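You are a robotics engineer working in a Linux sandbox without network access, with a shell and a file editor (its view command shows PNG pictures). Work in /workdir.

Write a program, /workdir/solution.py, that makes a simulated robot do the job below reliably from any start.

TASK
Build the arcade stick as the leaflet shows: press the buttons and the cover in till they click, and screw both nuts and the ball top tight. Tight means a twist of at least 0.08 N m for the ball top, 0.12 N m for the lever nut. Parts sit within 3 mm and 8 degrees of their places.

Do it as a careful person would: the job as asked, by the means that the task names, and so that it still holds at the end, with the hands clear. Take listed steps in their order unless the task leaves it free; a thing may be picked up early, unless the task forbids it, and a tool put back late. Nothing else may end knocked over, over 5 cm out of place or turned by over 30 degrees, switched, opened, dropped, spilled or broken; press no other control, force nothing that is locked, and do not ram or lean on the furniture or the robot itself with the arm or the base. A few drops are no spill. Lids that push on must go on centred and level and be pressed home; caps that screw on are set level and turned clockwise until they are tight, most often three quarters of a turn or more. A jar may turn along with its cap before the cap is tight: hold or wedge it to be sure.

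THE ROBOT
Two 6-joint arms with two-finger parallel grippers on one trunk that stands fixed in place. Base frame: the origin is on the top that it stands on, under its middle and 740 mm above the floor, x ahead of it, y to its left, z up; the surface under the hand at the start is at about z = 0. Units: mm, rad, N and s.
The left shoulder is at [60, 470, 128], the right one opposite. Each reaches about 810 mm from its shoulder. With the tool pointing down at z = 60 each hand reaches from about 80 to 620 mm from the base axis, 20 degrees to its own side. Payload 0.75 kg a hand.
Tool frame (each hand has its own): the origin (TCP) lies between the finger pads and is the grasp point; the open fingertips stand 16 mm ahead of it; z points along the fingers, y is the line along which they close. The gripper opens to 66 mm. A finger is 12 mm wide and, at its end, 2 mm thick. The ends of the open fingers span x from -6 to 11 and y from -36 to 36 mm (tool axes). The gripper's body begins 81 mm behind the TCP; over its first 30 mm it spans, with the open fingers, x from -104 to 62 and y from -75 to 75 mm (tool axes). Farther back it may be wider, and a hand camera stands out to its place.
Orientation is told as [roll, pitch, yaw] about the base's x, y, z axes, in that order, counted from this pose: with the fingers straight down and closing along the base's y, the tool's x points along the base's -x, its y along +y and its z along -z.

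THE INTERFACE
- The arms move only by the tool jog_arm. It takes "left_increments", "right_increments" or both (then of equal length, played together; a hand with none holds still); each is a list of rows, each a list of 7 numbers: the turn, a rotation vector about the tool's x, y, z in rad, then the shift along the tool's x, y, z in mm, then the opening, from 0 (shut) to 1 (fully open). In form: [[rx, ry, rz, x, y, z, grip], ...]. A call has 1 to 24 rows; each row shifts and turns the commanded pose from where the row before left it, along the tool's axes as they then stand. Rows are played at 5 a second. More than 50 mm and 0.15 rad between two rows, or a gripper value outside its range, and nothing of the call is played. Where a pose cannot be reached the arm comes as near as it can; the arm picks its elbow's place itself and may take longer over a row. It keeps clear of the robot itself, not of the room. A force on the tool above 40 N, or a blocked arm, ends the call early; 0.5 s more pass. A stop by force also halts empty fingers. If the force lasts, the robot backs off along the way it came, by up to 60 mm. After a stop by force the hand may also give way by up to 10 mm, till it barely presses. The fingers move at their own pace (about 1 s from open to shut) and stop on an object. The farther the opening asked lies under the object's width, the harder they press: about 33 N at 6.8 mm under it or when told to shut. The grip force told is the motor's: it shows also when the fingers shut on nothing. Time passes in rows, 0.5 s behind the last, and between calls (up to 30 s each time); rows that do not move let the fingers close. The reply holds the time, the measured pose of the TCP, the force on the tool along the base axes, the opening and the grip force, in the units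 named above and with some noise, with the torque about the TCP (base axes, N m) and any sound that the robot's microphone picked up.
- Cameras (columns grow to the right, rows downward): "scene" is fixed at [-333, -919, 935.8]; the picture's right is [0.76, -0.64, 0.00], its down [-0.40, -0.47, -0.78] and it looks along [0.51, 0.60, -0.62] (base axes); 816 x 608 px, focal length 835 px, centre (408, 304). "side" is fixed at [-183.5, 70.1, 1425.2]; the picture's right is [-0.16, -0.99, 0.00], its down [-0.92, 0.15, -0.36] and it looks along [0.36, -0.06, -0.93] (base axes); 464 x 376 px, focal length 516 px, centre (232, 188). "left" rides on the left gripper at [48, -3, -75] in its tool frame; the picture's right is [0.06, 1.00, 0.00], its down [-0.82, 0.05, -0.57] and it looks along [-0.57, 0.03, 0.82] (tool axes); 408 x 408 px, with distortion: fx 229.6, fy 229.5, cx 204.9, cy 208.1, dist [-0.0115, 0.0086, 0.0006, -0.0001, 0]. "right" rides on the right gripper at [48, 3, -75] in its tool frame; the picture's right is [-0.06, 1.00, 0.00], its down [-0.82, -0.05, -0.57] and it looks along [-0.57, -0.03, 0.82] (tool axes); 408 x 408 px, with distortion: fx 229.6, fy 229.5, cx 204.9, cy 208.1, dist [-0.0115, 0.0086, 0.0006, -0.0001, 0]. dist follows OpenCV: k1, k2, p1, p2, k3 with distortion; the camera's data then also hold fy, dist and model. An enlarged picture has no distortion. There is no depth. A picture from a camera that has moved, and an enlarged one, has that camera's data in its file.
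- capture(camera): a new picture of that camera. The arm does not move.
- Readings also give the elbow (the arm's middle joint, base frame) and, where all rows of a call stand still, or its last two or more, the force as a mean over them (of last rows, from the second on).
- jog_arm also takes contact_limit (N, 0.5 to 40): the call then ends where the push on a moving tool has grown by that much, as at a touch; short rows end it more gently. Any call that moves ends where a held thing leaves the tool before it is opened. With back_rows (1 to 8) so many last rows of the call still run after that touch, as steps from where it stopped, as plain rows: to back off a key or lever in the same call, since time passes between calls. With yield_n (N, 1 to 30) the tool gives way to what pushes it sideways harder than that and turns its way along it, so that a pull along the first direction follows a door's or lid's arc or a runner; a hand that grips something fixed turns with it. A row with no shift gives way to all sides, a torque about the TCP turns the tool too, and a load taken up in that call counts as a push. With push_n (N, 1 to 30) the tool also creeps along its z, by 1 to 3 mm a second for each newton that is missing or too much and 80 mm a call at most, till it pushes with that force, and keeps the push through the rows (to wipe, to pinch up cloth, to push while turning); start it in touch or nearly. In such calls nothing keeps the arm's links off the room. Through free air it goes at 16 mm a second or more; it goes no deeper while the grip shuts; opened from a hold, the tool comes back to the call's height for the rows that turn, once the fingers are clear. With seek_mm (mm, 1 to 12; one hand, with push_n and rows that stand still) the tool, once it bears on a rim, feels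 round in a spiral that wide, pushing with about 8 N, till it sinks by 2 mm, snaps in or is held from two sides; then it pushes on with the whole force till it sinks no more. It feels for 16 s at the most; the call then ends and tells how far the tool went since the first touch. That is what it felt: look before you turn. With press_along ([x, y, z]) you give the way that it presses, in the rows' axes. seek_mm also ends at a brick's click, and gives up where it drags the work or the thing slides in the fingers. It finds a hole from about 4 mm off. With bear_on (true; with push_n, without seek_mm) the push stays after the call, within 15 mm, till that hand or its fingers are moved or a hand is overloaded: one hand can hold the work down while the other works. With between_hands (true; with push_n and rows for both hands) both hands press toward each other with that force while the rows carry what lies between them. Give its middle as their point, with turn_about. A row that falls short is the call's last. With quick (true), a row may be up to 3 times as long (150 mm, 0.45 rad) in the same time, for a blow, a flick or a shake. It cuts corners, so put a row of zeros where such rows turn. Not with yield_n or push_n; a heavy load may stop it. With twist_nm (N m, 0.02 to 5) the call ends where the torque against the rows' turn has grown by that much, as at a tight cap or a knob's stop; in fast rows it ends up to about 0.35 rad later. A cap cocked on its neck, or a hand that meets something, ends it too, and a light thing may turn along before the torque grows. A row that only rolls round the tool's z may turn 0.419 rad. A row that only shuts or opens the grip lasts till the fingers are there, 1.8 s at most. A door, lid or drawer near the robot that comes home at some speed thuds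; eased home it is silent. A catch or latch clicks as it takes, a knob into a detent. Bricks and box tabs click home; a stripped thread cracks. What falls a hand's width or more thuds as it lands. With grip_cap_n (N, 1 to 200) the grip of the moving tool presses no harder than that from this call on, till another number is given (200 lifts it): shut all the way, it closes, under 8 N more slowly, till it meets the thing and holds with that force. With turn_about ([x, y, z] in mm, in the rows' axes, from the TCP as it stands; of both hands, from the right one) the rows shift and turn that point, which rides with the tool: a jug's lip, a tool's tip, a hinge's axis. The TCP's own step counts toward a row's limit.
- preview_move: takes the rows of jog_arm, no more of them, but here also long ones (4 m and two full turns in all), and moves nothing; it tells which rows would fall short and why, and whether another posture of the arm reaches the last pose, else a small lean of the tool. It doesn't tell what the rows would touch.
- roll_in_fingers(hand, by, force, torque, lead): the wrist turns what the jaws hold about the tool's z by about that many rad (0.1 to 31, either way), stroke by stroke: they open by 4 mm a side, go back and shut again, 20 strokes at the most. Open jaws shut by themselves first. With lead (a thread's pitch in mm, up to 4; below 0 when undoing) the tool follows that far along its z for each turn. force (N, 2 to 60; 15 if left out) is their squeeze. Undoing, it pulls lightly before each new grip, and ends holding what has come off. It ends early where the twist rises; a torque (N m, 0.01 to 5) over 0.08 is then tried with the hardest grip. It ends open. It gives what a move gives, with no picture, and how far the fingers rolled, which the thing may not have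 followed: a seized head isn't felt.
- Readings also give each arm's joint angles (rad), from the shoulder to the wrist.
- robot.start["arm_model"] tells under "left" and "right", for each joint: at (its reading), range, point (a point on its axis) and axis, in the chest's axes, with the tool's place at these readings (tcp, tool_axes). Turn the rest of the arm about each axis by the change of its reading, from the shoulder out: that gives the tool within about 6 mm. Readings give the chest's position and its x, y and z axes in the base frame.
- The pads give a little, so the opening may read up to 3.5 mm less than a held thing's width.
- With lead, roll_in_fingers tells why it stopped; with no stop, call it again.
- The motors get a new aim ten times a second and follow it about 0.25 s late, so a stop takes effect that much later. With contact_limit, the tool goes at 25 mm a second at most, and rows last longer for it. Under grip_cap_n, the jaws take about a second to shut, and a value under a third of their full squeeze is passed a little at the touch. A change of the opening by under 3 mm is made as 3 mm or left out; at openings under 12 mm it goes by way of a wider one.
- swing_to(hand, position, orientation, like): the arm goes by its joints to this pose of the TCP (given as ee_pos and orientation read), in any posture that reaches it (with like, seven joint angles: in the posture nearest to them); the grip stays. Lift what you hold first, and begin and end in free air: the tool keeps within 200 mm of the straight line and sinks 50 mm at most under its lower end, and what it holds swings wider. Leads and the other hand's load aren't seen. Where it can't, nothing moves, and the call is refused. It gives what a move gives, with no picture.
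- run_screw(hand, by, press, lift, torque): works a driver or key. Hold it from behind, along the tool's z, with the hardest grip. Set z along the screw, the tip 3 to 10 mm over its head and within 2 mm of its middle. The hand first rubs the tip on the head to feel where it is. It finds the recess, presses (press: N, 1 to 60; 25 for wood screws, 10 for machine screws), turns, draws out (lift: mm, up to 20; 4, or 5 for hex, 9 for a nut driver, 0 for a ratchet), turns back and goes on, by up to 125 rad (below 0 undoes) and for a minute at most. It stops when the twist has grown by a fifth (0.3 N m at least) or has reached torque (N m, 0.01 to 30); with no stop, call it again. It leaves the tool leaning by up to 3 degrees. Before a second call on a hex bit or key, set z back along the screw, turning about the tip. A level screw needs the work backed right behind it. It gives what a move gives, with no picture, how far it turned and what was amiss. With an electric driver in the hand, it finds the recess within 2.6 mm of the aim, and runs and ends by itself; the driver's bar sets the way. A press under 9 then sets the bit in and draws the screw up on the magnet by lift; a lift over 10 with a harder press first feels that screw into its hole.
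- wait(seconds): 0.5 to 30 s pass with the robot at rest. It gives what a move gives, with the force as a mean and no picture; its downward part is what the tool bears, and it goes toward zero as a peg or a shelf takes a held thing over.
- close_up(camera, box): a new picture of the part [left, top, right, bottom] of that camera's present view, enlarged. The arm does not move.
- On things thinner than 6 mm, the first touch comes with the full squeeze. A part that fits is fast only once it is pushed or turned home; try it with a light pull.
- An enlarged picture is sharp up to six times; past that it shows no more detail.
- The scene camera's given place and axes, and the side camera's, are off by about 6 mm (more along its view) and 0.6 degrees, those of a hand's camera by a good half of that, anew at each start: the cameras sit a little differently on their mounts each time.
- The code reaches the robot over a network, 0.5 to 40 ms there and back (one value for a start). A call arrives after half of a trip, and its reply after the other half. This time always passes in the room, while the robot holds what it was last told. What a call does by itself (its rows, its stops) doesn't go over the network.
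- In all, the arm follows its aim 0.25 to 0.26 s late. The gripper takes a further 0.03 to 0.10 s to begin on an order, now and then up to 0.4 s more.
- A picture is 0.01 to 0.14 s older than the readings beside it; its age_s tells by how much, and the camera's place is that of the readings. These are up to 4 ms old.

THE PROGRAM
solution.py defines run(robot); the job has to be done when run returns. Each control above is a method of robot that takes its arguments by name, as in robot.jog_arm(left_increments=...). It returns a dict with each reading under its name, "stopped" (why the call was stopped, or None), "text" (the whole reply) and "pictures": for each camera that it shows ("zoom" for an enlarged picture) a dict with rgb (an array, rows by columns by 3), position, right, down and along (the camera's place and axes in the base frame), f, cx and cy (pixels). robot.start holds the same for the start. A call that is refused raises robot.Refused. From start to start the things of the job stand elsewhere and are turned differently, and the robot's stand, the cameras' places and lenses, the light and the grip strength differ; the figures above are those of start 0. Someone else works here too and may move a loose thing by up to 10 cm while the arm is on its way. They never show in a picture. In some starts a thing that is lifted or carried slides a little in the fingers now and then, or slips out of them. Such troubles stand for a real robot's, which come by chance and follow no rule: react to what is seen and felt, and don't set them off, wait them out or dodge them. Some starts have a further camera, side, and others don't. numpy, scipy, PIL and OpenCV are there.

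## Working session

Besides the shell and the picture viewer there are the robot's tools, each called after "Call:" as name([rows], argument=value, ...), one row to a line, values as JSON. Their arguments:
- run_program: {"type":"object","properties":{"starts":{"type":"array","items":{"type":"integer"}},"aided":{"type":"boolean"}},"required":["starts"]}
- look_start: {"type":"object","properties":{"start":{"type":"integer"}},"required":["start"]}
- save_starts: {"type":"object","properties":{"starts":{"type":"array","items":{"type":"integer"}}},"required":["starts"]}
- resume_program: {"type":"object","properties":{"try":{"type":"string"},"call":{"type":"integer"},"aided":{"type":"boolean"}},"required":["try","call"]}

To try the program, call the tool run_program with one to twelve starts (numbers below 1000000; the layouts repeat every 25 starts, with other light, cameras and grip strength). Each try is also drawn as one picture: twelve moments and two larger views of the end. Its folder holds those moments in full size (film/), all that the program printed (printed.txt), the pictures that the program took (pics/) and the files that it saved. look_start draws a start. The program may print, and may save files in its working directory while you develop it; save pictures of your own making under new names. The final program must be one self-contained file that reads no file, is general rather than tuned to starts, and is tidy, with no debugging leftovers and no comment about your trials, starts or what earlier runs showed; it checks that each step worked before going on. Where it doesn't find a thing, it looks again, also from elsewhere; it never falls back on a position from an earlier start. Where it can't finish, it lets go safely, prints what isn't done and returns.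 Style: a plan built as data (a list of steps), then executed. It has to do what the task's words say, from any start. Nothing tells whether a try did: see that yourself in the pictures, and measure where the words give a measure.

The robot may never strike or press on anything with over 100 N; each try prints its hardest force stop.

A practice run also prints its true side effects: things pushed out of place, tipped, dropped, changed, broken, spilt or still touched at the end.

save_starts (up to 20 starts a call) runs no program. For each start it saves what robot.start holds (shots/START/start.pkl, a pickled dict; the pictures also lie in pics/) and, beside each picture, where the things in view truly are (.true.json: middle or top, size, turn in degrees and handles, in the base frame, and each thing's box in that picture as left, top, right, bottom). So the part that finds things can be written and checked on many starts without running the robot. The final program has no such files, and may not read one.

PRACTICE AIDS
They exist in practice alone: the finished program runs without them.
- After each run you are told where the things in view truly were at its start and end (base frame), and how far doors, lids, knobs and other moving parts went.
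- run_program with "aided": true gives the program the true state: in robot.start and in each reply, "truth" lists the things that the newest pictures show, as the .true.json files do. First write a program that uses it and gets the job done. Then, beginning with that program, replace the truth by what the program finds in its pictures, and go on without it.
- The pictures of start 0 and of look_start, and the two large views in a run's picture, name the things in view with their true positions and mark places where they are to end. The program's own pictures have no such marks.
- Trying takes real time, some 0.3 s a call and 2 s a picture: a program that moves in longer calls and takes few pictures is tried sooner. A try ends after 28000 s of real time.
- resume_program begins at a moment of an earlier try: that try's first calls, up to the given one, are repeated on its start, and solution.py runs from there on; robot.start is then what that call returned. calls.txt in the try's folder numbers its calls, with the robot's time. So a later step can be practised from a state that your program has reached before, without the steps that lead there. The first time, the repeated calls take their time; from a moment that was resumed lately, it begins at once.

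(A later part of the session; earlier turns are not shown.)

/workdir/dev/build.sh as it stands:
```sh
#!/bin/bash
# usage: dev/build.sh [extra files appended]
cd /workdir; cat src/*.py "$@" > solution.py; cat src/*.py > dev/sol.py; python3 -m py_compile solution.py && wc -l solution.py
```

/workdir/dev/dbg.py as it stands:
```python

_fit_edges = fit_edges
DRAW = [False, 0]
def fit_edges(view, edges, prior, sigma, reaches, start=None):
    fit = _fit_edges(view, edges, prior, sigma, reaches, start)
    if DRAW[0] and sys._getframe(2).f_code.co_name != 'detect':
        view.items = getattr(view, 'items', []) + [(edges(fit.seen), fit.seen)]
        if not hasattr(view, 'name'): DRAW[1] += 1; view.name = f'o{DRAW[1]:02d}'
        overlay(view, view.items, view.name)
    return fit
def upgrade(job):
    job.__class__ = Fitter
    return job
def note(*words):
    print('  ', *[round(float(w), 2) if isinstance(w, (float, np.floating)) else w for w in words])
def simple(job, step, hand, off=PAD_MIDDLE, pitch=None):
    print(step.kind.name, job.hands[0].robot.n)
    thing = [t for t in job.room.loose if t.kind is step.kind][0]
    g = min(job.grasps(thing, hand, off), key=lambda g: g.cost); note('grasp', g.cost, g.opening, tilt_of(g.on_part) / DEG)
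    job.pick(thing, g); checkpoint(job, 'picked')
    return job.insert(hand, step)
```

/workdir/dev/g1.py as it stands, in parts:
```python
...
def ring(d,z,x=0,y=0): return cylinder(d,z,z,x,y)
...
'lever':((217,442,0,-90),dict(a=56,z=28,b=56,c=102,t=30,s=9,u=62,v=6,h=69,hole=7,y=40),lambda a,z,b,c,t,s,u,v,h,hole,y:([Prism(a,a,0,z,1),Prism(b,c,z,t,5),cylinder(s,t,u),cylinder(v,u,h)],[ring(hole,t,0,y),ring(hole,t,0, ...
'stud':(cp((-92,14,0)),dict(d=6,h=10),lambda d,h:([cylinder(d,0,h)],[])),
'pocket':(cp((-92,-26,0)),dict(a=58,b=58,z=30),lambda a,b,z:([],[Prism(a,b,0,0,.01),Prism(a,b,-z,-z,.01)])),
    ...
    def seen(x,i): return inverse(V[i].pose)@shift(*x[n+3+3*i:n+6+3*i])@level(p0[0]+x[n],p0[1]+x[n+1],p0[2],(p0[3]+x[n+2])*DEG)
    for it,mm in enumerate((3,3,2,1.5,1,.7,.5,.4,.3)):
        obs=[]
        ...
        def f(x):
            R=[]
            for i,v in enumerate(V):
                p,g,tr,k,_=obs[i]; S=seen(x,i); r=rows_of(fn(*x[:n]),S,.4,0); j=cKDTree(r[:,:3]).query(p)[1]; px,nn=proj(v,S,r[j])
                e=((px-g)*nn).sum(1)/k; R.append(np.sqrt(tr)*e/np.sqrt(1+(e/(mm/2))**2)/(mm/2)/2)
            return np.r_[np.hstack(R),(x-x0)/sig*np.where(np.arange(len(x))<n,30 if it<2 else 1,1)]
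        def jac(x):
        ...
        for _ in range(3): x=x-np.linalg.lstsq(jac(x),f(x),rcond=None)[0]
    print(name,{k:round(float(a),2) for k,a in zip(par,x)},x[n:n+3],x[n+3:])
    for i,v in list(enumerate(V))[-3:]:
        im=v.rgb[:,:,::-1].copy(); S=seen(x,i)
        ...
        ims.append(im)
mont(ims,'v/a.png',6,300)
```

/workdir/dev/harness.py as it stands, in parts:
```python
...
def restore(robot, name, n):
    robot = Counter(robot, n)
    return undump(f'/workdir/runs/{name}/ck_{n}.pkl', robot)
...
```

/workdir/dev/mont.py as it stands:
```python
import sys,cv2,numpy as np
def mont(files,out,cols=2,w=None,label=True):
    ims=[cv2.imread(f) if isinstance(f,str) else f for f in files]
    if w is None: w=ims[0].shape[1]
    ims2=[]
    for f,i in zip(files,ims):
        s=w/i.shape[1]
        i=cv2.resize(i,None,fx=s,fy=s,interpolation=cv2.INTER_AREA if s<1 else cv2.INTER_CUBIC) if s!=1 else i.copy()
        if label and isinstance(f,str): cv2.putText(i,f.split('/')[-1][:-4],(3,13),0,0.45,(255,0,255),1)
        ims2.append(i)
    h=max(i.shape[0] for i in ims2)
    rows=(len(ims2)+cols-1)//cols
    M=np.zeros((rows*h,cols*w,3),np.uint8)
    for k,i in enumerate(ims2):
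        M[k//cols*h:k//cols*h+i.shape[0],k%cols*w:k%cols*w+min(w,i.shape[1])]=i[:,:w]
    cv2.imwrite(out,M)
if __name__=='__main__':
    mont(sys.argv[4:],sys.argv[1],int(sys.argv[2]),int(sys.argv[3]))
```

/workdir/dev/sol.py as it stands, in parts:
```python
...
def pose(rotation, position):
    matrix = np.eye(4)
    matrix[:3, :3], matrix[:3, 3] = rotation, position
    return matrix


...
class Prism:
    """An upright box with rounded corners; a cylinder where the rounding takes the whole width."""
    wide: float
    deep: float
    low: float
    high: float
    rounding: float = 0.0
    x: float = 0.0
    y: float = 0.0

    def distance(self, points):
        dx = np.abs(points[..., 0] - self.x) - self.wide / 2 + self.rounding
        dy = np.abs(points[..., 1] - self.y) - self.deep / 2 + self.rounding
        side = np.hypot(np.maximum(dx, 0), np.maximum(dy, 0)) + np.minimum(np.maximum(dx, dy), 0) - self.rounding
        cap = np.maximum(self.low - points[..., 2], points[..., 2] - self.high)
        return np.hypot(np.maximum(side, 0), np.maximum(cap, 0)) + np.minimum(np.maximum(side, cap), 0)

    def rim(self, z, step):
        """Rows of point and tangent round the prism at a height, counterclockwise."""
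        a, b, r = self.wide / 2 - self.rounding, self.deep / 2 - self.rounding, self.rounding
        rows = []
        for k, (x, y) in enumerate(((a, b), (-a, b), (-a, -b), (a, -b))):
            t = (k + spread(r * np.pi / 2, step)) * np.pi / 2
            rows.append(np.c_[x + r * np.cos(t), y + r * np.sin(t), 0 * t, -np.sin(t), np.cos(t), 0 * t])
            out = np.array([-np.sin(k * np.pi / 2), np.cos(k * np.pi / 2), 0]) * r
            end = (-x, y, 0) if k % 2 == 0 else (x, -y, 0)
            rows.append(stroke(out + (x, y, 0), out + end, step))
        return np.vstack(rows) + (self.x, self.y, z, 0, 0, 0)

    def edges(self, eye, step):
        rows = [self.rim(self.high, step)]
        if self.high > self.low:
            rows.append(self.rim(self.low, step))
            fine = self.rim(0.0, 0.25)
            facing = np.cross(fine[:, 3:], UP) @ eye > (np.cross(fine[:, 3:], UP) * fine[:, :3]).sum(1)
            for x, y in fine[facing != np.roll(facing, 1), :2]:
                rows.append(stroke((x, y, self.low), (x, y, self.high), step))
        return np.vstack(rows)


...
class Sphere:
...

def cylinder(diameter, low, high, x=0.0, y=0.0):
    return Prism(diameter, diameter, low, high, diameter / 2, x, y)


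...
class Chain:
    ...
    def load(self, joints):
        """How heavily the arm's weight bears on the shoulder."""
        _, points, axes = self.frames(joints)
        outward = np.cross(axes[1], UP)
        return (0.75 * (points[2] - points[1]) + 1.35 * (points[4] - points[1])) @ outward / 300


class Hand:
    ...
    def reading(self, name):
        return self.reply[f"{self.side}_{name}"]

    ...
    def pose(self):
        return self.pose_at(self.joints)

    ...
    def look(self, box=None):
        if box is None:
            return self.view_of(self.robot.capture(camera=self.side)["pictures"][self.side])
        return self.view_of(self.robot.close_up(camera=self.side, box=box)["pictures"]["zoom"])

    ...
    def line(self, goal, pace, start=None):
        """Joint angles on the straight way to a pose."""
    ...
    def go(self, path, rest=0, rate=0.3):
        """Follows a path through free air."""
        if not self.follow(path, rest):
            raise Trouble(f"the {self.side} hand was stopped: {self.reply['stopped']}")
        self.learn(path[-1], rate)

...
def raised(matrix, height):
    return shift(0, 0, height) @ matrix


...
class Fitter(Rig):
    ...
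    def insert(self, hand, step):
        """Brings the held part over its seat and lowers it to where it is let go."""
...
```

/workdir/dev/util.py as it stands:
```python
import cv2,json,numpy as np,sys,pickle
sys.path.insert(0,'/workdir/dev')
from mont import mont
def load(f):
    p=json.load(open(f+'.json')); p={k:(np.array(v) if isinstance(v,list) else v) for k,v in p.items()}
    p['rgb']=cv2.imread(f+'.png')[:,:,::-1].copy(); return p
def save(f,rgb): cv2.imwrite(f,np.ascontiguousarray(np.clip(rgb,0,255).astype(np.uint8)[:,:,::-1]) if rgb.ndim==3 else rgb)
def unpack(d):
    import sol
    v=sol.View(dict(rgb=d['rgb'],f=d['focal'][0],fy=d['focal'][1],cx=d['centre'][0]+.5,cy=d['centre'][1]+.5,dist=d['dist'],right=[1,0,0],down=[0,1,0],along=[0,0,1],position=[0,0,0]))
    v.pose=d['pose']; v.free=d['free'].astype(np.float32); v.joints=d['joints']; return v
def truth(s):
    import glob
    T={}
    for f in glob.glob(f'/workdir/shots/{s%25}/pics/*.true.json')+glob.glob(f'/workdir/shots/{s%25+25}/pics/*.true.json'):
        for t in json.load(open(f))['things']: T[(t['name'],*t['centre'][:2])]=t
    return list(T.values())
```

Call:
resume_program(try="020_start0", call=179)

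```text
start 0: the program ran to its end; ended at 362 s after 58 calls; force stops 0; side effects: stick nut is still touched; picture: runs/023_start0/film.png
truly, at the start (base frame, mm): arcade stick case middle [252.0, -15.0, 29.0], turned -89.0 degrees; lever unit middle [278.0, 341.0, 39.0], turned -19.0 degrees; shaft sleeve middle [131.0, 324.0, 16.0], turned 77.0 degrees; dust disc middle [397.0, 357.0, 9.0], turned 13.0 degrees; encoder board middle [589.0, 285.0, 7.0], turned 24.0 degrees; large push button middle [284.0, -310.0, 17.0], turned -90.0 degrees; large push button middle [424.0, 29.0, 13.0], turned -159.0 degrees; large push button middle [233.0, -511.0, 13.0], turned -64.0 degrees; large push button middle [442.0, -487.0, 13.0], turned -73.0 degrees; large push button middle [270.0, -382.0, 17.0], turned -151.0 degrees; large push button middle [346.0, -310.0, 17.0], turned -90.0 degrees; large push button middle [411.0, -180.0, 13.0], turned -135.0 degrees; large push button middle [423.0, -329.0, 17.0], turned 91.0 degrees; small push button middle [124.0, -200.0, 13.0], turned 149.0 degrees; small push button middle [284.0, -248.0, 17.0], turned -90.0 degrees; small push button middle [211.0, -312.0, 17.0], turned -130.0 degrees
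truly, at the end (base frame, mm): arcade stick case middle [251.0, -15.0, 29.0], turned -89.0 degrees; lever unit middle [225.0, 77.0, 58.0], turned 91.0 degrees; shaft sleeve middle [131.0, 324.0, 16.0], turned 77.0 degrees; dust disc middle [397.0, 357.0, 9.0], turned 13.0 degrees; large push button middle [284.0, -310.0, 17.0], turned -90.0 degrees; large push button middle [424.0, 29.0, 13.0], turned -159.0 degrees; large push button middle [233.0, -511.0, 13.0], turned -64.0 degrees; large push button middle [442.0, -487.0, 13.0], turned -73.0 degrees; large push button middle [270.0, -382.0, 17.0], turned -151.0 degrees; large push button middle [346.0, -310.0, 17.0], turned -90.0 degrees; large push button middle [411.0, -180.0, 13.0], turned -135.0 degrees; large push button middle [423.0, -329.0, 17.0], turned 91.0 degrees; small push button middle [124.0, -200.0, 13.0], turned 149.0 degrees; small push button middle [284.0, -248.0, 17.0], turned -90.0 degrees; small push button middle [211.0, -312.0, 17.0], turned -130.0 degrees; bay cover middle [312.0, 68.0, 49.0], turned -89.0 degrees
g -6 F [-2.7, 7.8, 5.6] T [-0.01, 0.02, 0.02] w 17.7 None []
 135 miss [ 0.62 -1.62 -4.9 ] lag 2 F [0.6, -3.2, -7.5] T [-0.25, -0.05, 0.01] w 17.7 None []
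  45 miss [-0.22  0.74 -5.16] lag -5 F [1.7, -2.1, -1.8] T [-0.06, -0.06, -0.01] w 27.5 None []
  90 miss [ 0.64 -0.3  -5.09] lag -3 F [-3.1, 6.1, 4.8] T [-0.01, -0.02, 0.04] w 17.7 None []
 135 miss [ 0.4  -0.93 -5.18] lag -2 F [-4.4, 8.1, 4.7] T [-0.09, -0.06, 0.02] w 17.7 None []
 135 miss [ 0.4  -0.93 -5.07] lag -2 F [-2.1, 0.9, -5.6] T [-0.24, -0.12, -0.03] w 17.7 None []
  45 miss [ 1.05  1.22 -5.45] lag -6 F [1.6, -1.4, -2.0] T [-0.08, -0.05, 0.02] w 27.5 None []
  90 miss [ 1.94 -0.29 -5.61] lag 0 F [-0.9, 5.2, 0.9] T [-0.06, 0.08, 0.04] w 17.7 None []
 135 miss [ 1.11 -1.72 -5.51] lag 2 F [-3.7, 6.6, 3.9] T [0.0, 0.04, 0.0] w 17.7 None []
 135 miss [ 0.91 -1.73 -5.4 ] lag -7 F [2.6, -5.4, -0.2] T [-0.06, -0.05, 0.02] w 17.7 None []
  45 miss [-0.6  -0.16 -5.96] lag -1 F [0.8, -2.2, -1.2] T [-0.06, 0.0, 0.03] w 27.5 None []
  90 miss [-0.26 -0.31 -6.05] lag -5 F [-4.1, 5.9, 6.9] T [0.09, 0.03, 0.02] w 17.4 None []
 135 miss [-0.31 -0.35 -6.37] lag -2 F [-5.5, 7.0, 6.1] T [0.09, 0.09, 0.02] w 17.4 None []
 135 miss [-0.42 -0.36 -6.26] lag -3 F [-5.2, 5.7, 0.2] T [-0.07, 0.06, 0.01] w 17.4 None []
  45 miss [-0.4   0.34 -6.79] lag -3 F [1.0, -3.7, -1.6] T [-0.04, -0.04, -0.02] w 27.5 None []
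  90 miss [ 0.34 -0.41 -7.04] lag -3 F [-4.8, 7.2, 3.9] T [-0.09, -0.06, 0.04] w 17.4 None []
 135 miss [ 0.01 -0.53 -6.98] lag -1 F [-4.4, 6.8, 0.0] T [-0.01, -0.01, 0.05] w 17.4 None []
 135 miss [ 0.07 -0.56 -7.02] lag -4 F [-4.5, 6.1, 2.9] T [-0.01, -0.1, -0.03] w 17.4 None []
  45 miss [ 0.7   0.67 -6.3 ] lag -7 F [2.0, -5.2, -0.9] T [0.1, 0.03, 0.01] w 27.5 None []
  90 miss [ 1.34 -0.31 -6.79] lag -6 F [-3.4, 7.1, 3.0] T [-0.06, -0.11, 0.0] w 17.7 None []
 135 miss [ 0.83 -1.72 -6.81] lag 0 F [-4.4, 6.8, 5.0] T [-0.03, -0.05, 0.02] w 17.7 None []
 135 miss [ 0.72 -1.73 -6.7 ] lag -2 F [1.0, -4.5, -0.1] T [-0.07, -0.12, 0.03] w 17.7 None []
  45 miss [-0.4   0.54 -6.98] lag -10 F [2.8, -3.4, -0.5] T [-0.06, -0.02, -0.05] w 27.5 None []
  90 miss [ 0.24 -0.11 -6.77] lag -1 F [-3.7, 5.0, 3.1] T [-0.05, -0.01, 0.04] w 17.4 None []
 135 miss [-0.2  -0.65 -7.06] lag -3 F [-5.9, 9.8, 4.5] T [0.02, 0.03, 0.02] w 17.4 None []
 135 miss [-0.2  -0.74 -6.96] lag -3 F [-1.1, -0.7, 0.3] T [-0.1, 0.02, -0.02] w 17.4 None []
  45 miss [ 0.76  1.32 -7.48] lag -6 F [1.1, -1.3, -2.2] T [-0.09, -0.06, -0.01] w 27.5 None []
```

```bash
cd /workdir && python3 dev/mont.py v/a.png 5 320 $(ls runs/023_start0/pics/*zoom.png | tail -10)
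```

```text
(no output)
```

View /workdir/v/a.png

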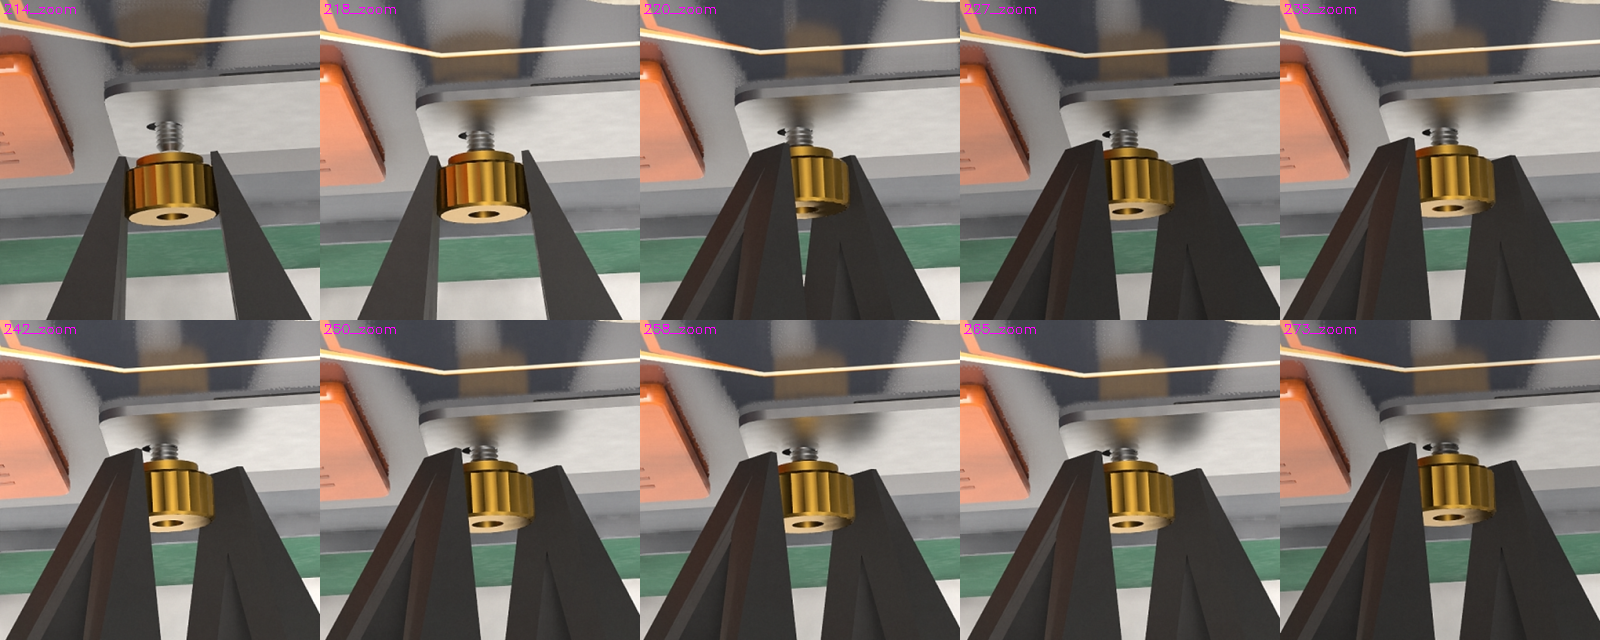

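```bash
cd /workdir && head -14 runs/023_start0/printed.txt; head -14 runs/023_start0/trace.txt | cut -c1-120; cat runs/023_start0/pics/*left.json | head -50 | tr -d '\n ' ; echo; sed -n 172,184p runs/023_start0/calls.txt
```

```text
[261.66  77.8   75.14]
   case [ 0.06 -0.55  0.2 ] [-0.01 -0.01  0.01] 112 140
[262.68  76.91  77.74]
stud [261.62  77.86  52.48] in tool [-0.81  1.04 25.26] 91.51212111257094 [-1.49  0.25 22.31]
   0 miss [-0.25 -0.18 -3.16] lag 1 F [2.0, -5.4, -1.3] T [0.07, 0.05, -0.01] w 17.7 None []
   0 miss [-0.25  1.02 -4.57] lag 2 F [-1.2, 2.2, 13.9] T [0.13, 0.16, 0.03] w 17.7 None []
   0 miss [-0.25  1.02 -4.68] lag 1 F [-3.2, 4.7, 16.5] T [0.15, 0.13, 0.0] w 17.7 None []
  45 miss [ 1.06  0.44 -4.55] lag 0 F [-5.8, 11.3, 6.2] T [-0.16, -0.02, 0.02] w 17.7 None []
  90 miss [ 1.56 -0.57 -4.92] lag -2 F [-3.3, 7.5, 5.2] T [0.02, 0.04, 0.02] w 17.7 None []
 135 miss [ 0.89 -1.65 -4.99] lag -6 F [-2.7, 7.8, 5.6] T [-0.01, 0.02, 0.02] w 17.7 None []
 135 miss [ 0.62 -1.62 -4.9 ] lag 2 F [0.6, -3.2, -7.5] T [-0.25, -0.05, 0.01] w 17.7 None []
  45 miss [-0.22  0.74 -5.16] lag -5 F [1.7, -2.1, -1.8] T [-0.06, -0.06, -0.01] w 27.5 None []
  90 miss [ 0.64 -0.3  -5.09] lag -3 F [-3.1, 6.1, 4.8] T [-0.01, -0.02, 0.04] w 17.7 None []
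 135 miss [ 0.4  -0.93 -5.18] lag -2 F [-4.4, 8.1, 4.7] T [-0.09, -0.06, 0.02] w 17.7 None []
180 capture {'camera': 'left'}
181 jog_arm right rows=20 p=[267.1, -155.1, 126.2] F=[0.3, -0.5, 2.0] w=66.1 g=0.0 stop=None ["right joints allow a turn
182 close_up {'camera': 'right', 'box': [187, 170, 235, 218]}
183 jog_arm left rows=4 p=[261.6, 71.1, 73.1] F=[2.0, -5.4, -1.3] w=17.7 g=33.4 stop=None ["left joints allow a turn abo
184 jog_arm left rows=4 p=[261.6, 72.3, 71.7] F=[-1.2, 2.2, 13.9] w=17.7 g=33.0 stop=None ["left joints allow a turn abo
185 jog_arm left rows=4 p=[261.6, 72.3, 71.6] F=[-3.2, 4.7, 16.5] w=17.7 g=32.6 stop=None ["left joints allow a turn abo
186 close_up {'camera': 'right', 'box': [187, 170, 235, 218]}
187 jog_arm left rows=9 p=[263.3, 71.6, 71.7] F=[-5.8, 11.3, 6.2] w=17.7 g=32.4 stop=None ["left joints allow a turn abo
188 close_up {'camera': 'right', 'box': [187, 171, 235, 219]}
189 jog_arm left rows=9 p=[263.9, 70.2, 71.4] F=[-3.3, 7.5, 5.2] w=17.7 g=33.1 stop=None ["left joints allow a turn abou
190 jog_arm left rows=9 p=[263.1, 68.8, 71.3] F=[-2.7, 7.8, 5.6] w=17.7 g=33.3 stop=None ["left joints allow a turn abou
191 jog_arm left rows=4 p=[262.8, 68.8, 71.4] F=[0.6, -3.2, -7.5] w=17.7 g=33.2 stop=None ["left joints allow a turn abo
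192 jog_arm left rows=1 p=[262.6, 70.0, 71.6] F=[0.5, -0.4, -0.8] w=27.5 g=0.0 stop=None ["left joints allow a turn abou
193 jog_arm left rows=15 p=[262.0, 71.9, 71.1] F=[1.7, -2.1, -1.8] w=27.5 g=0.1 stop=None ["left joints allow a turn abo
{"position":[266.4,23.0,152.0],"right":[-0.9921,-0.1226,-0.0297],"down":[-0.118,0.8186,0.5622],"along":[-0.0446,0.5612,-0.8265],"f":229.6,"cx":204.9,"cy":208.1,"fy":229.5,"dist":[-0.0115,0.0086,0.0006,-0.0001,0],"model":"radial","age_s":0.097}
172 265.4 s jog_arm
173 265.4 s close_up
174 265.5 s capture
175 267.5 s jog_arm
176 267.5 s capture
177 269.3 s jog_arm
178 269.3 s capture
179 271.3 s jog_arm
180 271.3 s capture
181 275.9 s jog_arm
182 275.9 s close_up
183 277.3 s jog_arm
184 278.6 s jog_arm
```

```bash
cd /workdir && cat > dev/x8.py <<'EOF'
def run(robot):
    job = upgrade(restore(robot, '020_start0', 179))
    L, R = job.hands; room = job.room; robot = L.robot
    print('ck', L.pose[:3, 3])
    r = robot.capture(camera='left'); print(r['text'], list(r))
    def both(label):
        a = L.pose[:3, 3]; L.look(); print(label, a, L.pose[:3, 3] - a, L.reading('force'))
    both('look')
    for k in range(3):
        L.note(robot.wait(seconds=0.5)); both('wait')
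    base = L.pose
    for dz in (20, 10, 30, 8, 25):
        L.go(L.line(raised(base, dz), 5)); print('goal', raised(base, dz)[:3, 3]); both('move')
        for k in range(3):
            L.note(robot.wait(seconds=0.5)); both('wait')
EOF
dev/build.sh dev/harness.py dev/dbg.py dev/x8.py
```

```text
1465 solution.py
```

Call:
resume_program(try="020_start0", call=179)

```text
start 0: the program ran to its end; ended at 300 s after 48 calls; force stops 0; side effects: stick nut is still touched; picture: runs/024_start0/film.png
truly, at the start (base frame, mm): arcade stick case middle [252.0, -15.0, 29.0], turned -89.0 degrees; lever unit middle [278.0, 341.0, 39.0], turned -19.0 degrees; shaft sleeve middle [131.0, 324.0, 16.0], turned 77.0 degrees; dust disc middle [397.0, 357.0, 9.0], turned 13.0 degrees; encoder board middle [589.0, 285.0, 7.0], turned 24.0 degrees; large push button middle [284.0, -310.0, 17.0], turned -90.0 degrees; large push button middle [424.0, 29.0, 13.0], turned -159.0 degrees; large push button middle [233.0, -511.0, 13.0], turned -64.0 degrees; large push button middle [442.0, -487.0, 13.0], turned -73.0 degrees; large push button middle [270.0, -382.0, 17.0], turned -151.0 degrees; large push button middle [346.0, -310.0, 17.0], turned -90.0 degrees; large push button middle [411.0, -180.0, 13.0], turned -135.0 degrees; large push button middle [423.0, -329.0, 17.0], turned 91.0 degrees; small push button middle [124.0, -200.0, 13.0], turned 149.0 degrees; small push button middle [284.0, -248.0, 17.0], turned -90.0 degrees; small push button middle [211.0, -312.0, 17.0], turned -130.0 degrees
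truly, at the end (base frame, mm): arcade stick case middle [252.0, -15.0, 29.0], turned -89.0 degrees; lever unit middle [226.0, 77.0, 58.0], turned 91.0 degrees; shaft sleeve middle [131.0, 324.0, 16.0], turned 77.0 degrees; dust disc middle [397.0, 357.0, 9.0], turned 13.0 degrees; large push button middle [284.0, -310.0, 17.0], turned -90.0 degrees; large push button middle [424.0, 29.0, 13.0], turned -159.0 degrees; large push button middle [233.0, -511.0, 13.0], turned -64.0 degrees; large push button middle [442.0, -487.0, 13.0], turned -73.0 degrees; large push button middle [270.0, -382.0, 17.0], turned -151.0 degrees; large push button middle [346.0, -310.0, 17.0], turned -90.0 degrees; large push button middle [411.0, -180.0, 13.0], turned -135.0 degrees; large push button middle [423.0, -329.0, 17.0], turned 91.0 degrees; small push button middle [124.0, -200.0, 13.0], turned 149.0 degrees; small push button middle [284.0, -248.0, 17.0], turned -90.0 degrees; small push button middle [211.0, -312.0, 17.0], turned -130.0 degrees; bay cover middle [313.0, 68.0, 49.0], turned -89.0 degrees
ck [261.66  77.8   75.14]
taken ['stopped', 'text', 'taken', 'pictures']
look [261.66  77.8   75.14] [ 1.02 -0.89  2.6 ] [-0.8, 3.0, -0.3]
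wait [262.18  76.72  77.  ] [0.39 0.25 0.38] [-0.8, -0.6, 1.2]
wait [261.98  76.92  76.81] [0.26 0.07 0.09] [0.6, 0.3, 1.3]
wait [261.88  77.02  76.51] [0.25 0.12 0.12] [0.0, 0.8, 1.7]
goal [262.13  77.13  96.64]
move [261.53  77.61  96.79] [0.38 0.03 0.2 ] [0.6, -0.9, -2.2]
wait [261.73  77.41  97.28] [0.43 0.26 0.16] [0.1, -2.0, -2.9]
wait [261.93  77.32  97.68] [0.36 0.19 0.11] [0.1, -1.1, -2.7]
wait [262.12  77.32  98.18] [0.16 0.12 0.06] [0.2, -1.3, -2.9]
goal [262.13  77.13  86.64]
move [262.15  76.97  86.73] [0.15 0.12 0.35] [0.8, 0.0, 0.6]
wait [262.05  77.07  86.43] [0.13 0.17 0.29] [-0.6, -0.1, 1.5]
wait [261.85  77.26  86.23] [ 0.31 -0.09  0.11] [0.4, 1.1, 1.1]
wait [261.75  77.26  85.94] [ 0.29 -0.05  0.14] [0.0, 0.3, 0.7]
goal [262.13  77.13 106.64]
move [262.2   76.54 105.37] [0.28 0.08 0.1 ] [-0.1, -0.1, -2.3]
wait [262.19  76.54 106.07] [ 0.46  0.01 -0.18] [0.2, -0.4, -3.2]
wait [262.4   76.35 106.55] [ 0.28  0.24 -0.01] [0.4, -0.3, -2.3]
wait [262.5   76.35 106.95] [0.31 0.16 0.04] [0.2, -1.3, -2.4]
goal [262.13  77.13  84.64]
move [262.64  77.55  83.91] [0.38 0.18 0.41] [0.1, -1.2, 1.2]
wait [262.54  77.75  83.61] [0.36 0.14 0.35] [-0.3, -0.9, 1.7]
wait [262.53  77.83  82.63] [0.08 0.15 0.72] [0.2, 1.5, -0.1]
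wait [262.43  77.93  82.43] [0.17 0.09 0.74] [-0.6, 0.9, 0.9]
goal [262.13  77.13 101.64]
move [263.42  76.76 101.5 ] [0.28 0.07 0.3 ] [0.4, -0.3, -2.9]
wait [263.33  76.46 101.9 ] [0.25 0.1  0.66] [0.4, 0.6, -2.5]
wait [263.43  76.26 102.4 ] [0.28 0.04 0.61] [-0.4, -0.6, -2.8]
wait [263.44  76.07 103.08] [0.32 0.06 0.37] [0.9, -0.4, -2.7]
```

```bash
cd /workdir
python3 - <<'EOF'
import re
p='src/a_geometry.py'; s=open(p).read()
s=s.replace('''    y: float = 0.0

    def distance(self, points):
        dx''','''    y: float = 0.0
    bevel: float = 0.0      # of the upper edge

    def distance(self, points):
        dx''')
s=s.replace('''        cap = np.maximum(self.low - points[..., 2], points[..., 2] - self.high)
        return np.hypot(np.maximum(side, 0), np.maximum(cap, 0)) + np.minimum(np.maximum(side, cap), 0)
''','''        cap = np.maximum(self.low - points[..., 2], points[..., 2] - self.high)
        apart = np.hypot(np.maximum(side, 0), np.maximum(cap, 0)) + np.minimum(np.maximum(side, cap), 0)
        return np.maximum(apart, (side + points[..., 2] - self.high + self.bevel) / np.sqrt(2)) if self.bevel else apart
''')
s=s.replace('''    def rim(self, z, step):
        """Rows of point and tangent round the prism at a height, counterclockwise."""
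        a, b, r = self.wide / 2 - self.rounding, self.deep / 2 - self.rounding, self.rounding
''','''    def rim(self, z, step, inset=0.0):
        """Rows of point and tangent round the prism at a height, counterclockwise."""
        a, b, r = self.wide / 2 - self.rounding, self.deep / 2 - self.rounding, self.rounding - inset
''')
s=s.replace('''        rows = [self.rim(self.high, step)]
        if self.high > self.low:''','''        rows = [self.rim(self.high, step, self.bevel)]
        if self.bevel:
            rows.append(self.rim(self.high - self.bevel, step))
        if self.high > self.low:''')
s=s.replace("(x, y, self.high), step))","(x, y, self.high - self.bevel), step))")
s=s.replace('''def cylinder(diameter, low, high, x=0.0, y=0.0):
    return Prism(diameter, diameter, low, high, diameter / 2, x, y)''','''def cylinder(diameter, low, high, x=0.0, y=0.0, bevel=0.0):
    return Prism(diameter, diameter, low, high, diameter / 2, x, y, bevel)''')
open(p,'w').write(s)
EOF
dev/build.sh; python3 - <<'EOF'
import sys; sys.path.insert(0,'/workdir/dev')
from util import *
from sol import *
G=pickle.load(open('/workdir/runs/009_start3/geo.pkl','rb'))
for k,V in G.items():
    print(k,[ (d['rgb'].shape[0], int(d['focal'][0]), int(np.degrees(np.arccos(abs(d['pose'][2,2]))))) for d in V])
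ims=[]
for k in ('nut','sleeve','large','small','disc','cover','board','lever'):
    d=max(G[k],key=lambda d:-abs(d['pose'][2,2])); ims.append(d['rgb'][:,:,::-1].copy())
mont(ims,'/workdir/v/a.png',4,480)
EOF
```

```text
1384 solution.py
nut [(408, 1367, 35), (408, 1367, 79), (408, 1367, 79)]
sleeve [(408, 1310, 34), (408, 1367, 84), (408, 1367, 79)]
peg [(408, 1365, 35), (408, 1367, 79)]
board [(408, 768, 35), (408, 768, 35), (408, 894, 74), (408, 894, 69), (408, 929, 74)]
cover [(408, 699, 34), (408, 699, 34), (408, 809, 74), (408, 809, 69), (408, 845, 69)]
ball [(408, 1367, 34), (408, 1367, 74), (408, 1367, 74), (408, 1367, 74)]
disc [(408, 1327, 34), (408, 1367, 74), (408, 1367, 79), (408, 1367, 79)]
lever [(408, 781, 79), (408, 781, 79)]
large [(408, 1307, 35), (408, 1365, 85), (408, 1367, 85)]
small [(408, 1309, 35), (408, 1365, 85), (408, 1367, 84)]
pocket [(408, 688, 55), (408, 715, 70), (408, 592, 34), (408, 689, 74)]
stud [(408, 1367, 35), (408, 1367, 79)]
bpocket [(408, 699, 35), (408, 808, 64), (408, 809, 69)]
hole [(408, 1010, 34), (408, 1291, 69)]
```

View /workdir/v/a.png

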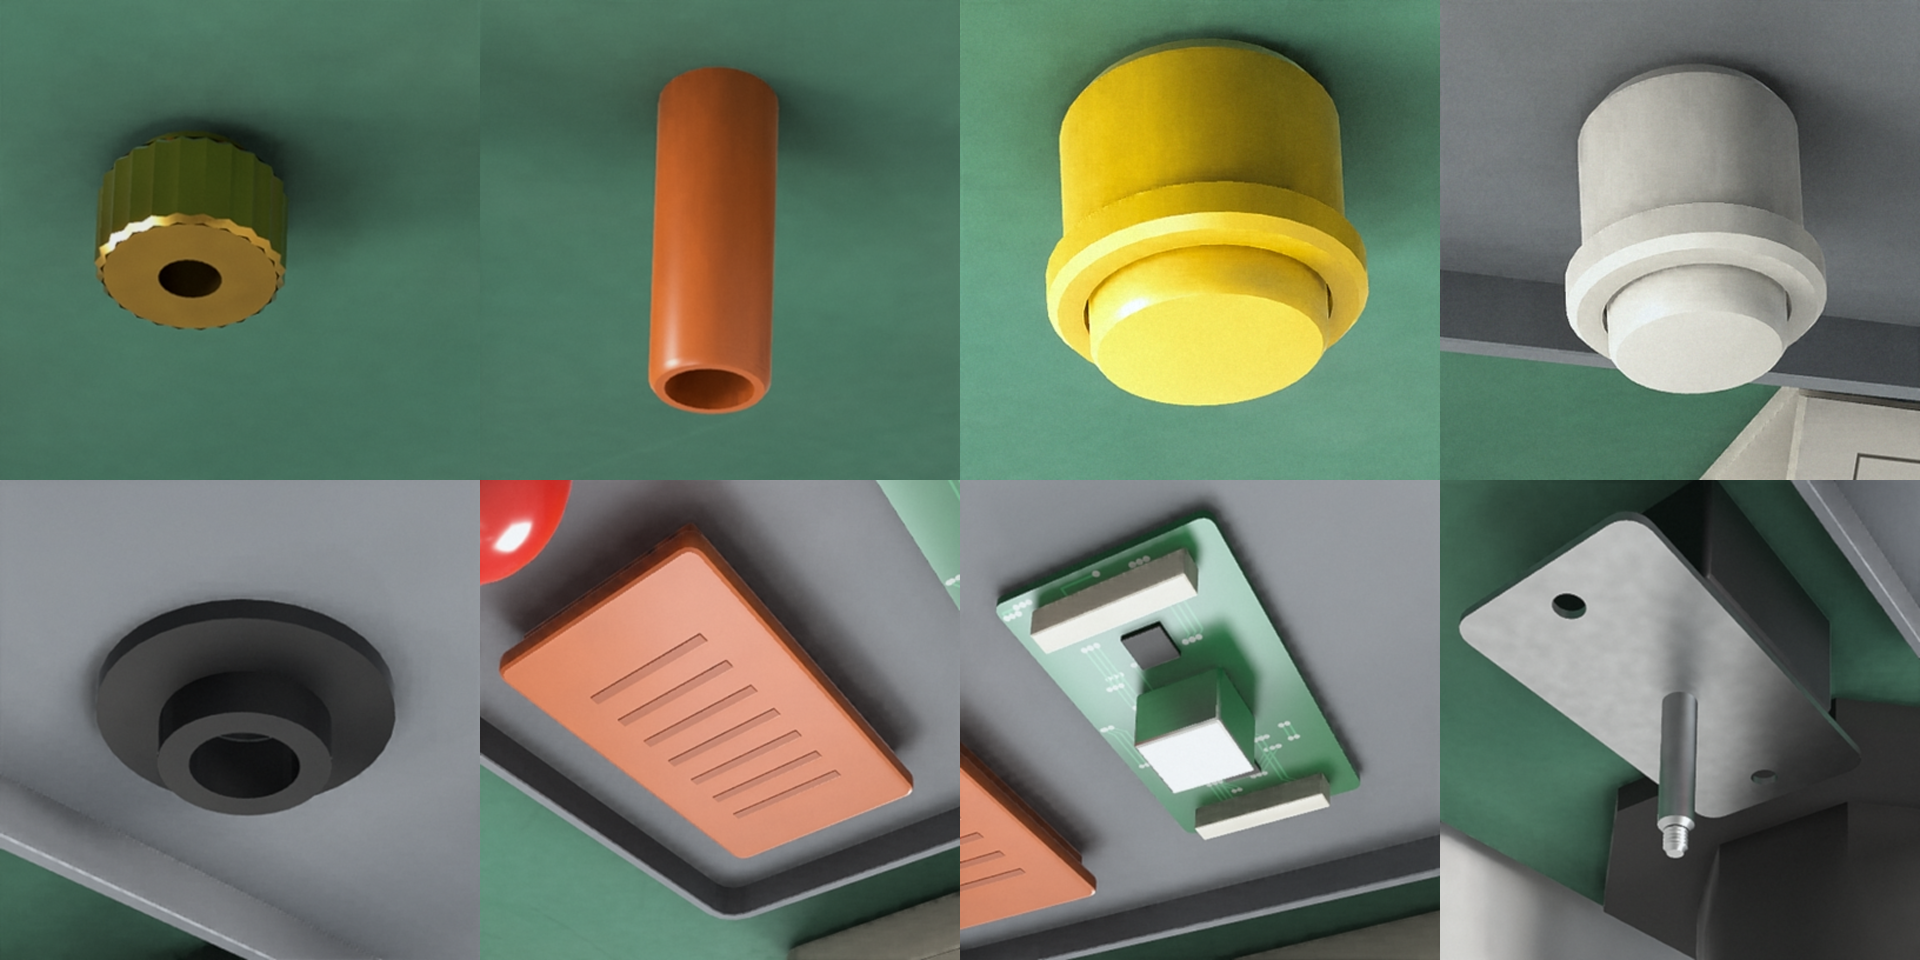

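```bash
cd /workdir && python3 - <<'EOF'
s=open('dev/g1.py').read()
a=s.index("M={"); b=s.index("'stud':")
s=s[:a]+'''def cy(d,l,h,b=0): return cylinder(d,l,h,bevel=b)
M={
'nut':((516,347.5,0,0),dict(d=19.7,h=11.5,hole=6.3,b=.8,z=2),lambda d,h,hole,b,z:([cy(d,z,h,b)],[ring(hole,h)])),
'sleeve':((521,398,0,0),dict(d=13.1,h=32,hole=9.6,b=.8),lambda d,h,hole,b:([cy(d,0,h,b)],[ring(hole,h)])),
'large':((504,-398,0,0),dict(b=29.6,z0=1.5,f=33.6,z1=17,z2=21,c=1.2,p=25.2,h=25.5,e=.8,r=26.2),lambda b,z0,f,z1,z2,c,p,h,e,r:([cy(b,z0,z1),cy(f,z1,z2,c),cy(p,z2-2,h,e)],[ring(r,z2)])),
'small':((415,-276,4,0),dict(b=23.6,z0=1.5,f=27.6,z1=17,z2=21,c=1.2,p=19.2,h=25.5,e=.8,r=20.2),lambda b,z0,f,z1,z2,c,p,h,e,r:([cy(b,z0,z1),cy(f,z1,z2,c),cy(p,z2-2,h,e)],[ring(r,z2)])),
'disc':((288,358,4,0),dict(d=38,t=2,u=3,b=22,h=9,hole=14),lambda d,t,u,b,h,hole:([cy(d,0,t),cy(b,u,h)],[ring(hole,h)])),
'ball':((225,313,4,0),dict(r=17.5,z=17),lambda r,z:([Sphere(r,z)],[])),
'board':((290,232,4,-90),dict(a=74,b=42,r=3,t=1.6,c=16,d=18,h=14.5,v=.4,e=5,f=30,g=7.6,x=31),lambda a,b,r,t,c,d,h,v,e,f,g,x:([Prism(a,b,0,t,r),Prism(c,d,t,h,.8,0,0,v),Prism(e,f,t,g,.1,x),Prism(e,f,t,g,.1,-x)],[])),
'cover':((215,232,4,-90),dict(a=82,b=50,r=3,z=6,h=10,v=1,c=75,d=43),lambda a,b,r,z,h,v,c,d:([Prism(a,b,z,h,r,0,0,v),Prism(c,d,0,z,1)],[])),
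'lever':((217,442,0,-90),dict(a=55.6,z=27,b=55,c=102,r=5,t=29.3,s=9,u=61.5,v=6,h=69,hole=7.2,y=40),lambda a,z,b,c,r,t,s,u,v,h,hole,y:([Prism(a,a,0,z,1),Prism(b,c,z,t,r),cy(s,t,u,1.4),cy(v,u,h,1)],[ring(hole,t,0,y),ring(hole,t,0,-y)])),
'''+s[b:]
s=s.replace("enumerate((3,3,2,1.5,1,.7,.5,.4,.3))","enumerate((3,2,1.2,.8,.5,.4,.3,.3))").replace("30 if it<2 else 1","100 if it<4 else 4").replace("mont(ims,'v/a.png',6,300)","mont(ims,'v/a.png',4,480)").replace("list(enumerate(V))[-3:]","list(enumerate(V))[:2]")
s=s.replace("x[n:n+3],x[n+3:])","x[n:n+3],x[n+3:],flush=True)")
open('dev/g2.py','w').write(s)
EOF
time python3 dev/g2.py nut sleeve large small disc ball
```

```text
nut {'d': 19.92, 'h': 12.1, 'hole': 6.5, 'b': 0.78, 'z': 3.19} [0.07 0.79 0.26] [-0.16 -0.18 -0.52 -0.26 -0.38  0.6   0.42  0.57  0.72]
sleeve {'d': 13.25, 'h': 32.18, 'hole': 9.6, 'b': 0.63} [0.78 0.02 0.31] [-0.62 -0.22 -0.19  0.24 -1.05 -0.05  0.4   1.27  0.37]
large {'b': 29.6, 'z0': 2.38, 'f': 33.64, 'z1': 17.39, 'z2': 21.28, 'c': 1.11, 'p': 25.04, 'h': 25.52, 'e': 0.75, 'r': 25.93} [-1.91  0.92  0.45] [ 0.39 -0.55 -0.06 -0.28 -0.76  0.71 -0.14  1.32  0.05]
small {'b': 23.77, 'z0': 1.48, 'f': 27.82, 'z1': 16.53, 'z2': 20.6, 'c': 1.04, 'p': 19.21, 'h': 24.93, 'e': 0.75, 'r': 20.13} [-2.03  0.58  0.04] [-0.01 -0.11 -0.74  0.25 -0.02  0.34 -0.27  0.13 -0.25]
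disc {'d': 37.69, 't': 2.38, 'u': 3.5, 'b': 21.91, 'h': 8.86, 'hole': 13.9} [0.06 1.32 0.06] [-0.63 -0.05  0.74  0.13  0.51  1.28  0.07 -0.43  0.78  0.43 -0.01  1.07]
ball {'r': 17.33, 'z': 16.54} [ 3.03 -1.23  0.27] [-0.58 -0.5  -0.17  0.29  0.74  0.19  0.27 -0.04  0.29  0.08 -0.23 -0.5 ]
real	0m29.259s
user	0m40.816s
sys	0m0.227s
```

View /workdir/v/a.png

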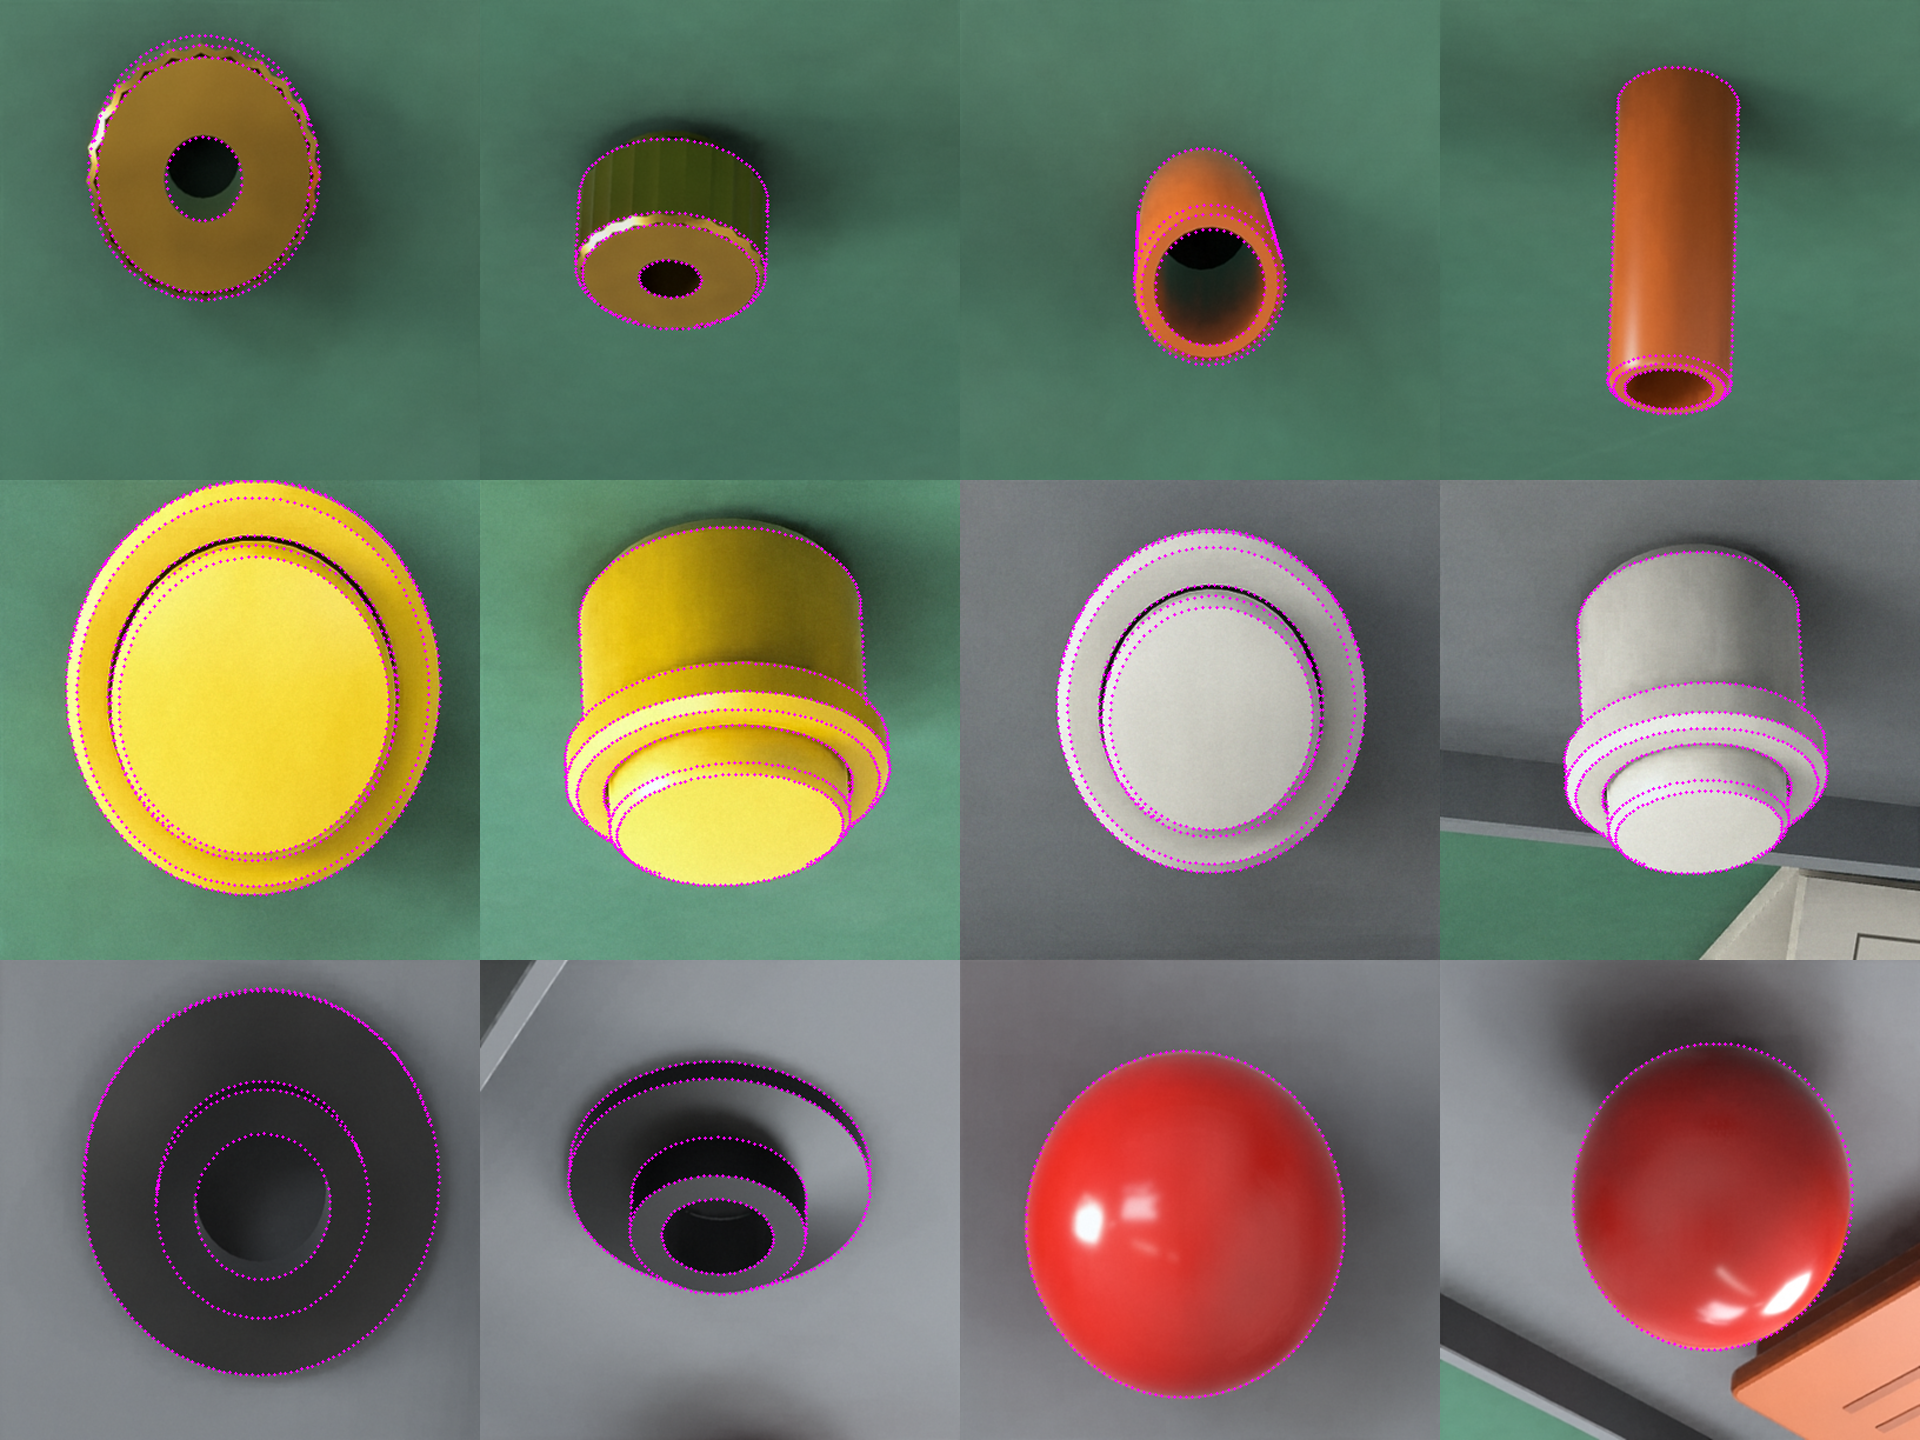

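```bash
cd /workdir && sed -i "s/mont(ims,'v\/a.png',4,480)/mont(ims,'v\/a.png',4,400)/; s/dict(d=6,h=10),lambda d,h:(\[cylinder(d,0,h)\],\[\])/dict(d=6,h=8,b=1),lambda d,h,b:([cy(d,0,h,b)],[])/" dev/g2.py && time python3 dev/g2.py board cover lever stud
```

```text
board {'a': 73.85, 'b': 41.89, 'r': 2.29, 't': 1.5, 'c': 16.17, 'd': 18.05, 'h': 13.09, 'v': 0.05, 'e': 5.11, 'f': 30.01, 'g': 6.67, 'x': 30.99} [-1.3   1.36  0.09] [ 0.03 -0.28  1.1  -0.11  0.03  1.21 -0.1   0.57  1.79 -0.32  0.11  1.37  0.48 -0.41  0.88]
cover {'a': 81.36, 'b': 49.39, 'r': 3.28, 'z': 6.98, 'h': 10.73, 'v': 1.05, 'c': 74.63, 'd': 41.19} [2.11 1.92 0.17] [-0.76 -0.51  0.54 -0.5  -0.18  0.64  0.94  1.54  1.27  0.69 -0.15  0.54 -0.33 -0.67 -0.32]
lever {'a': 55.8, 'z': 27.34, 'b': 54.28, 'c': 101.77, 'r': 6.11, 't': 29.32, 's': 8.95, 'u': 61.17, 'v': 6.16, 'h': 69.31, 'hole': 7.15, 'y': 39.8} [ 0.85  1.78 -0.11] [ 0.25 -0.07  0.44 -0.24  0.1   0.52]
stud {'d': 6.12, 'h': 7.34, 'b': 1.07} [-0.4   0.18 -0.07] [ 0.19 -0.23 -0.04 -0.2   0.24  0.03]
real	0m39.976s
user	0m46.639s
sys	0m0.142s
```

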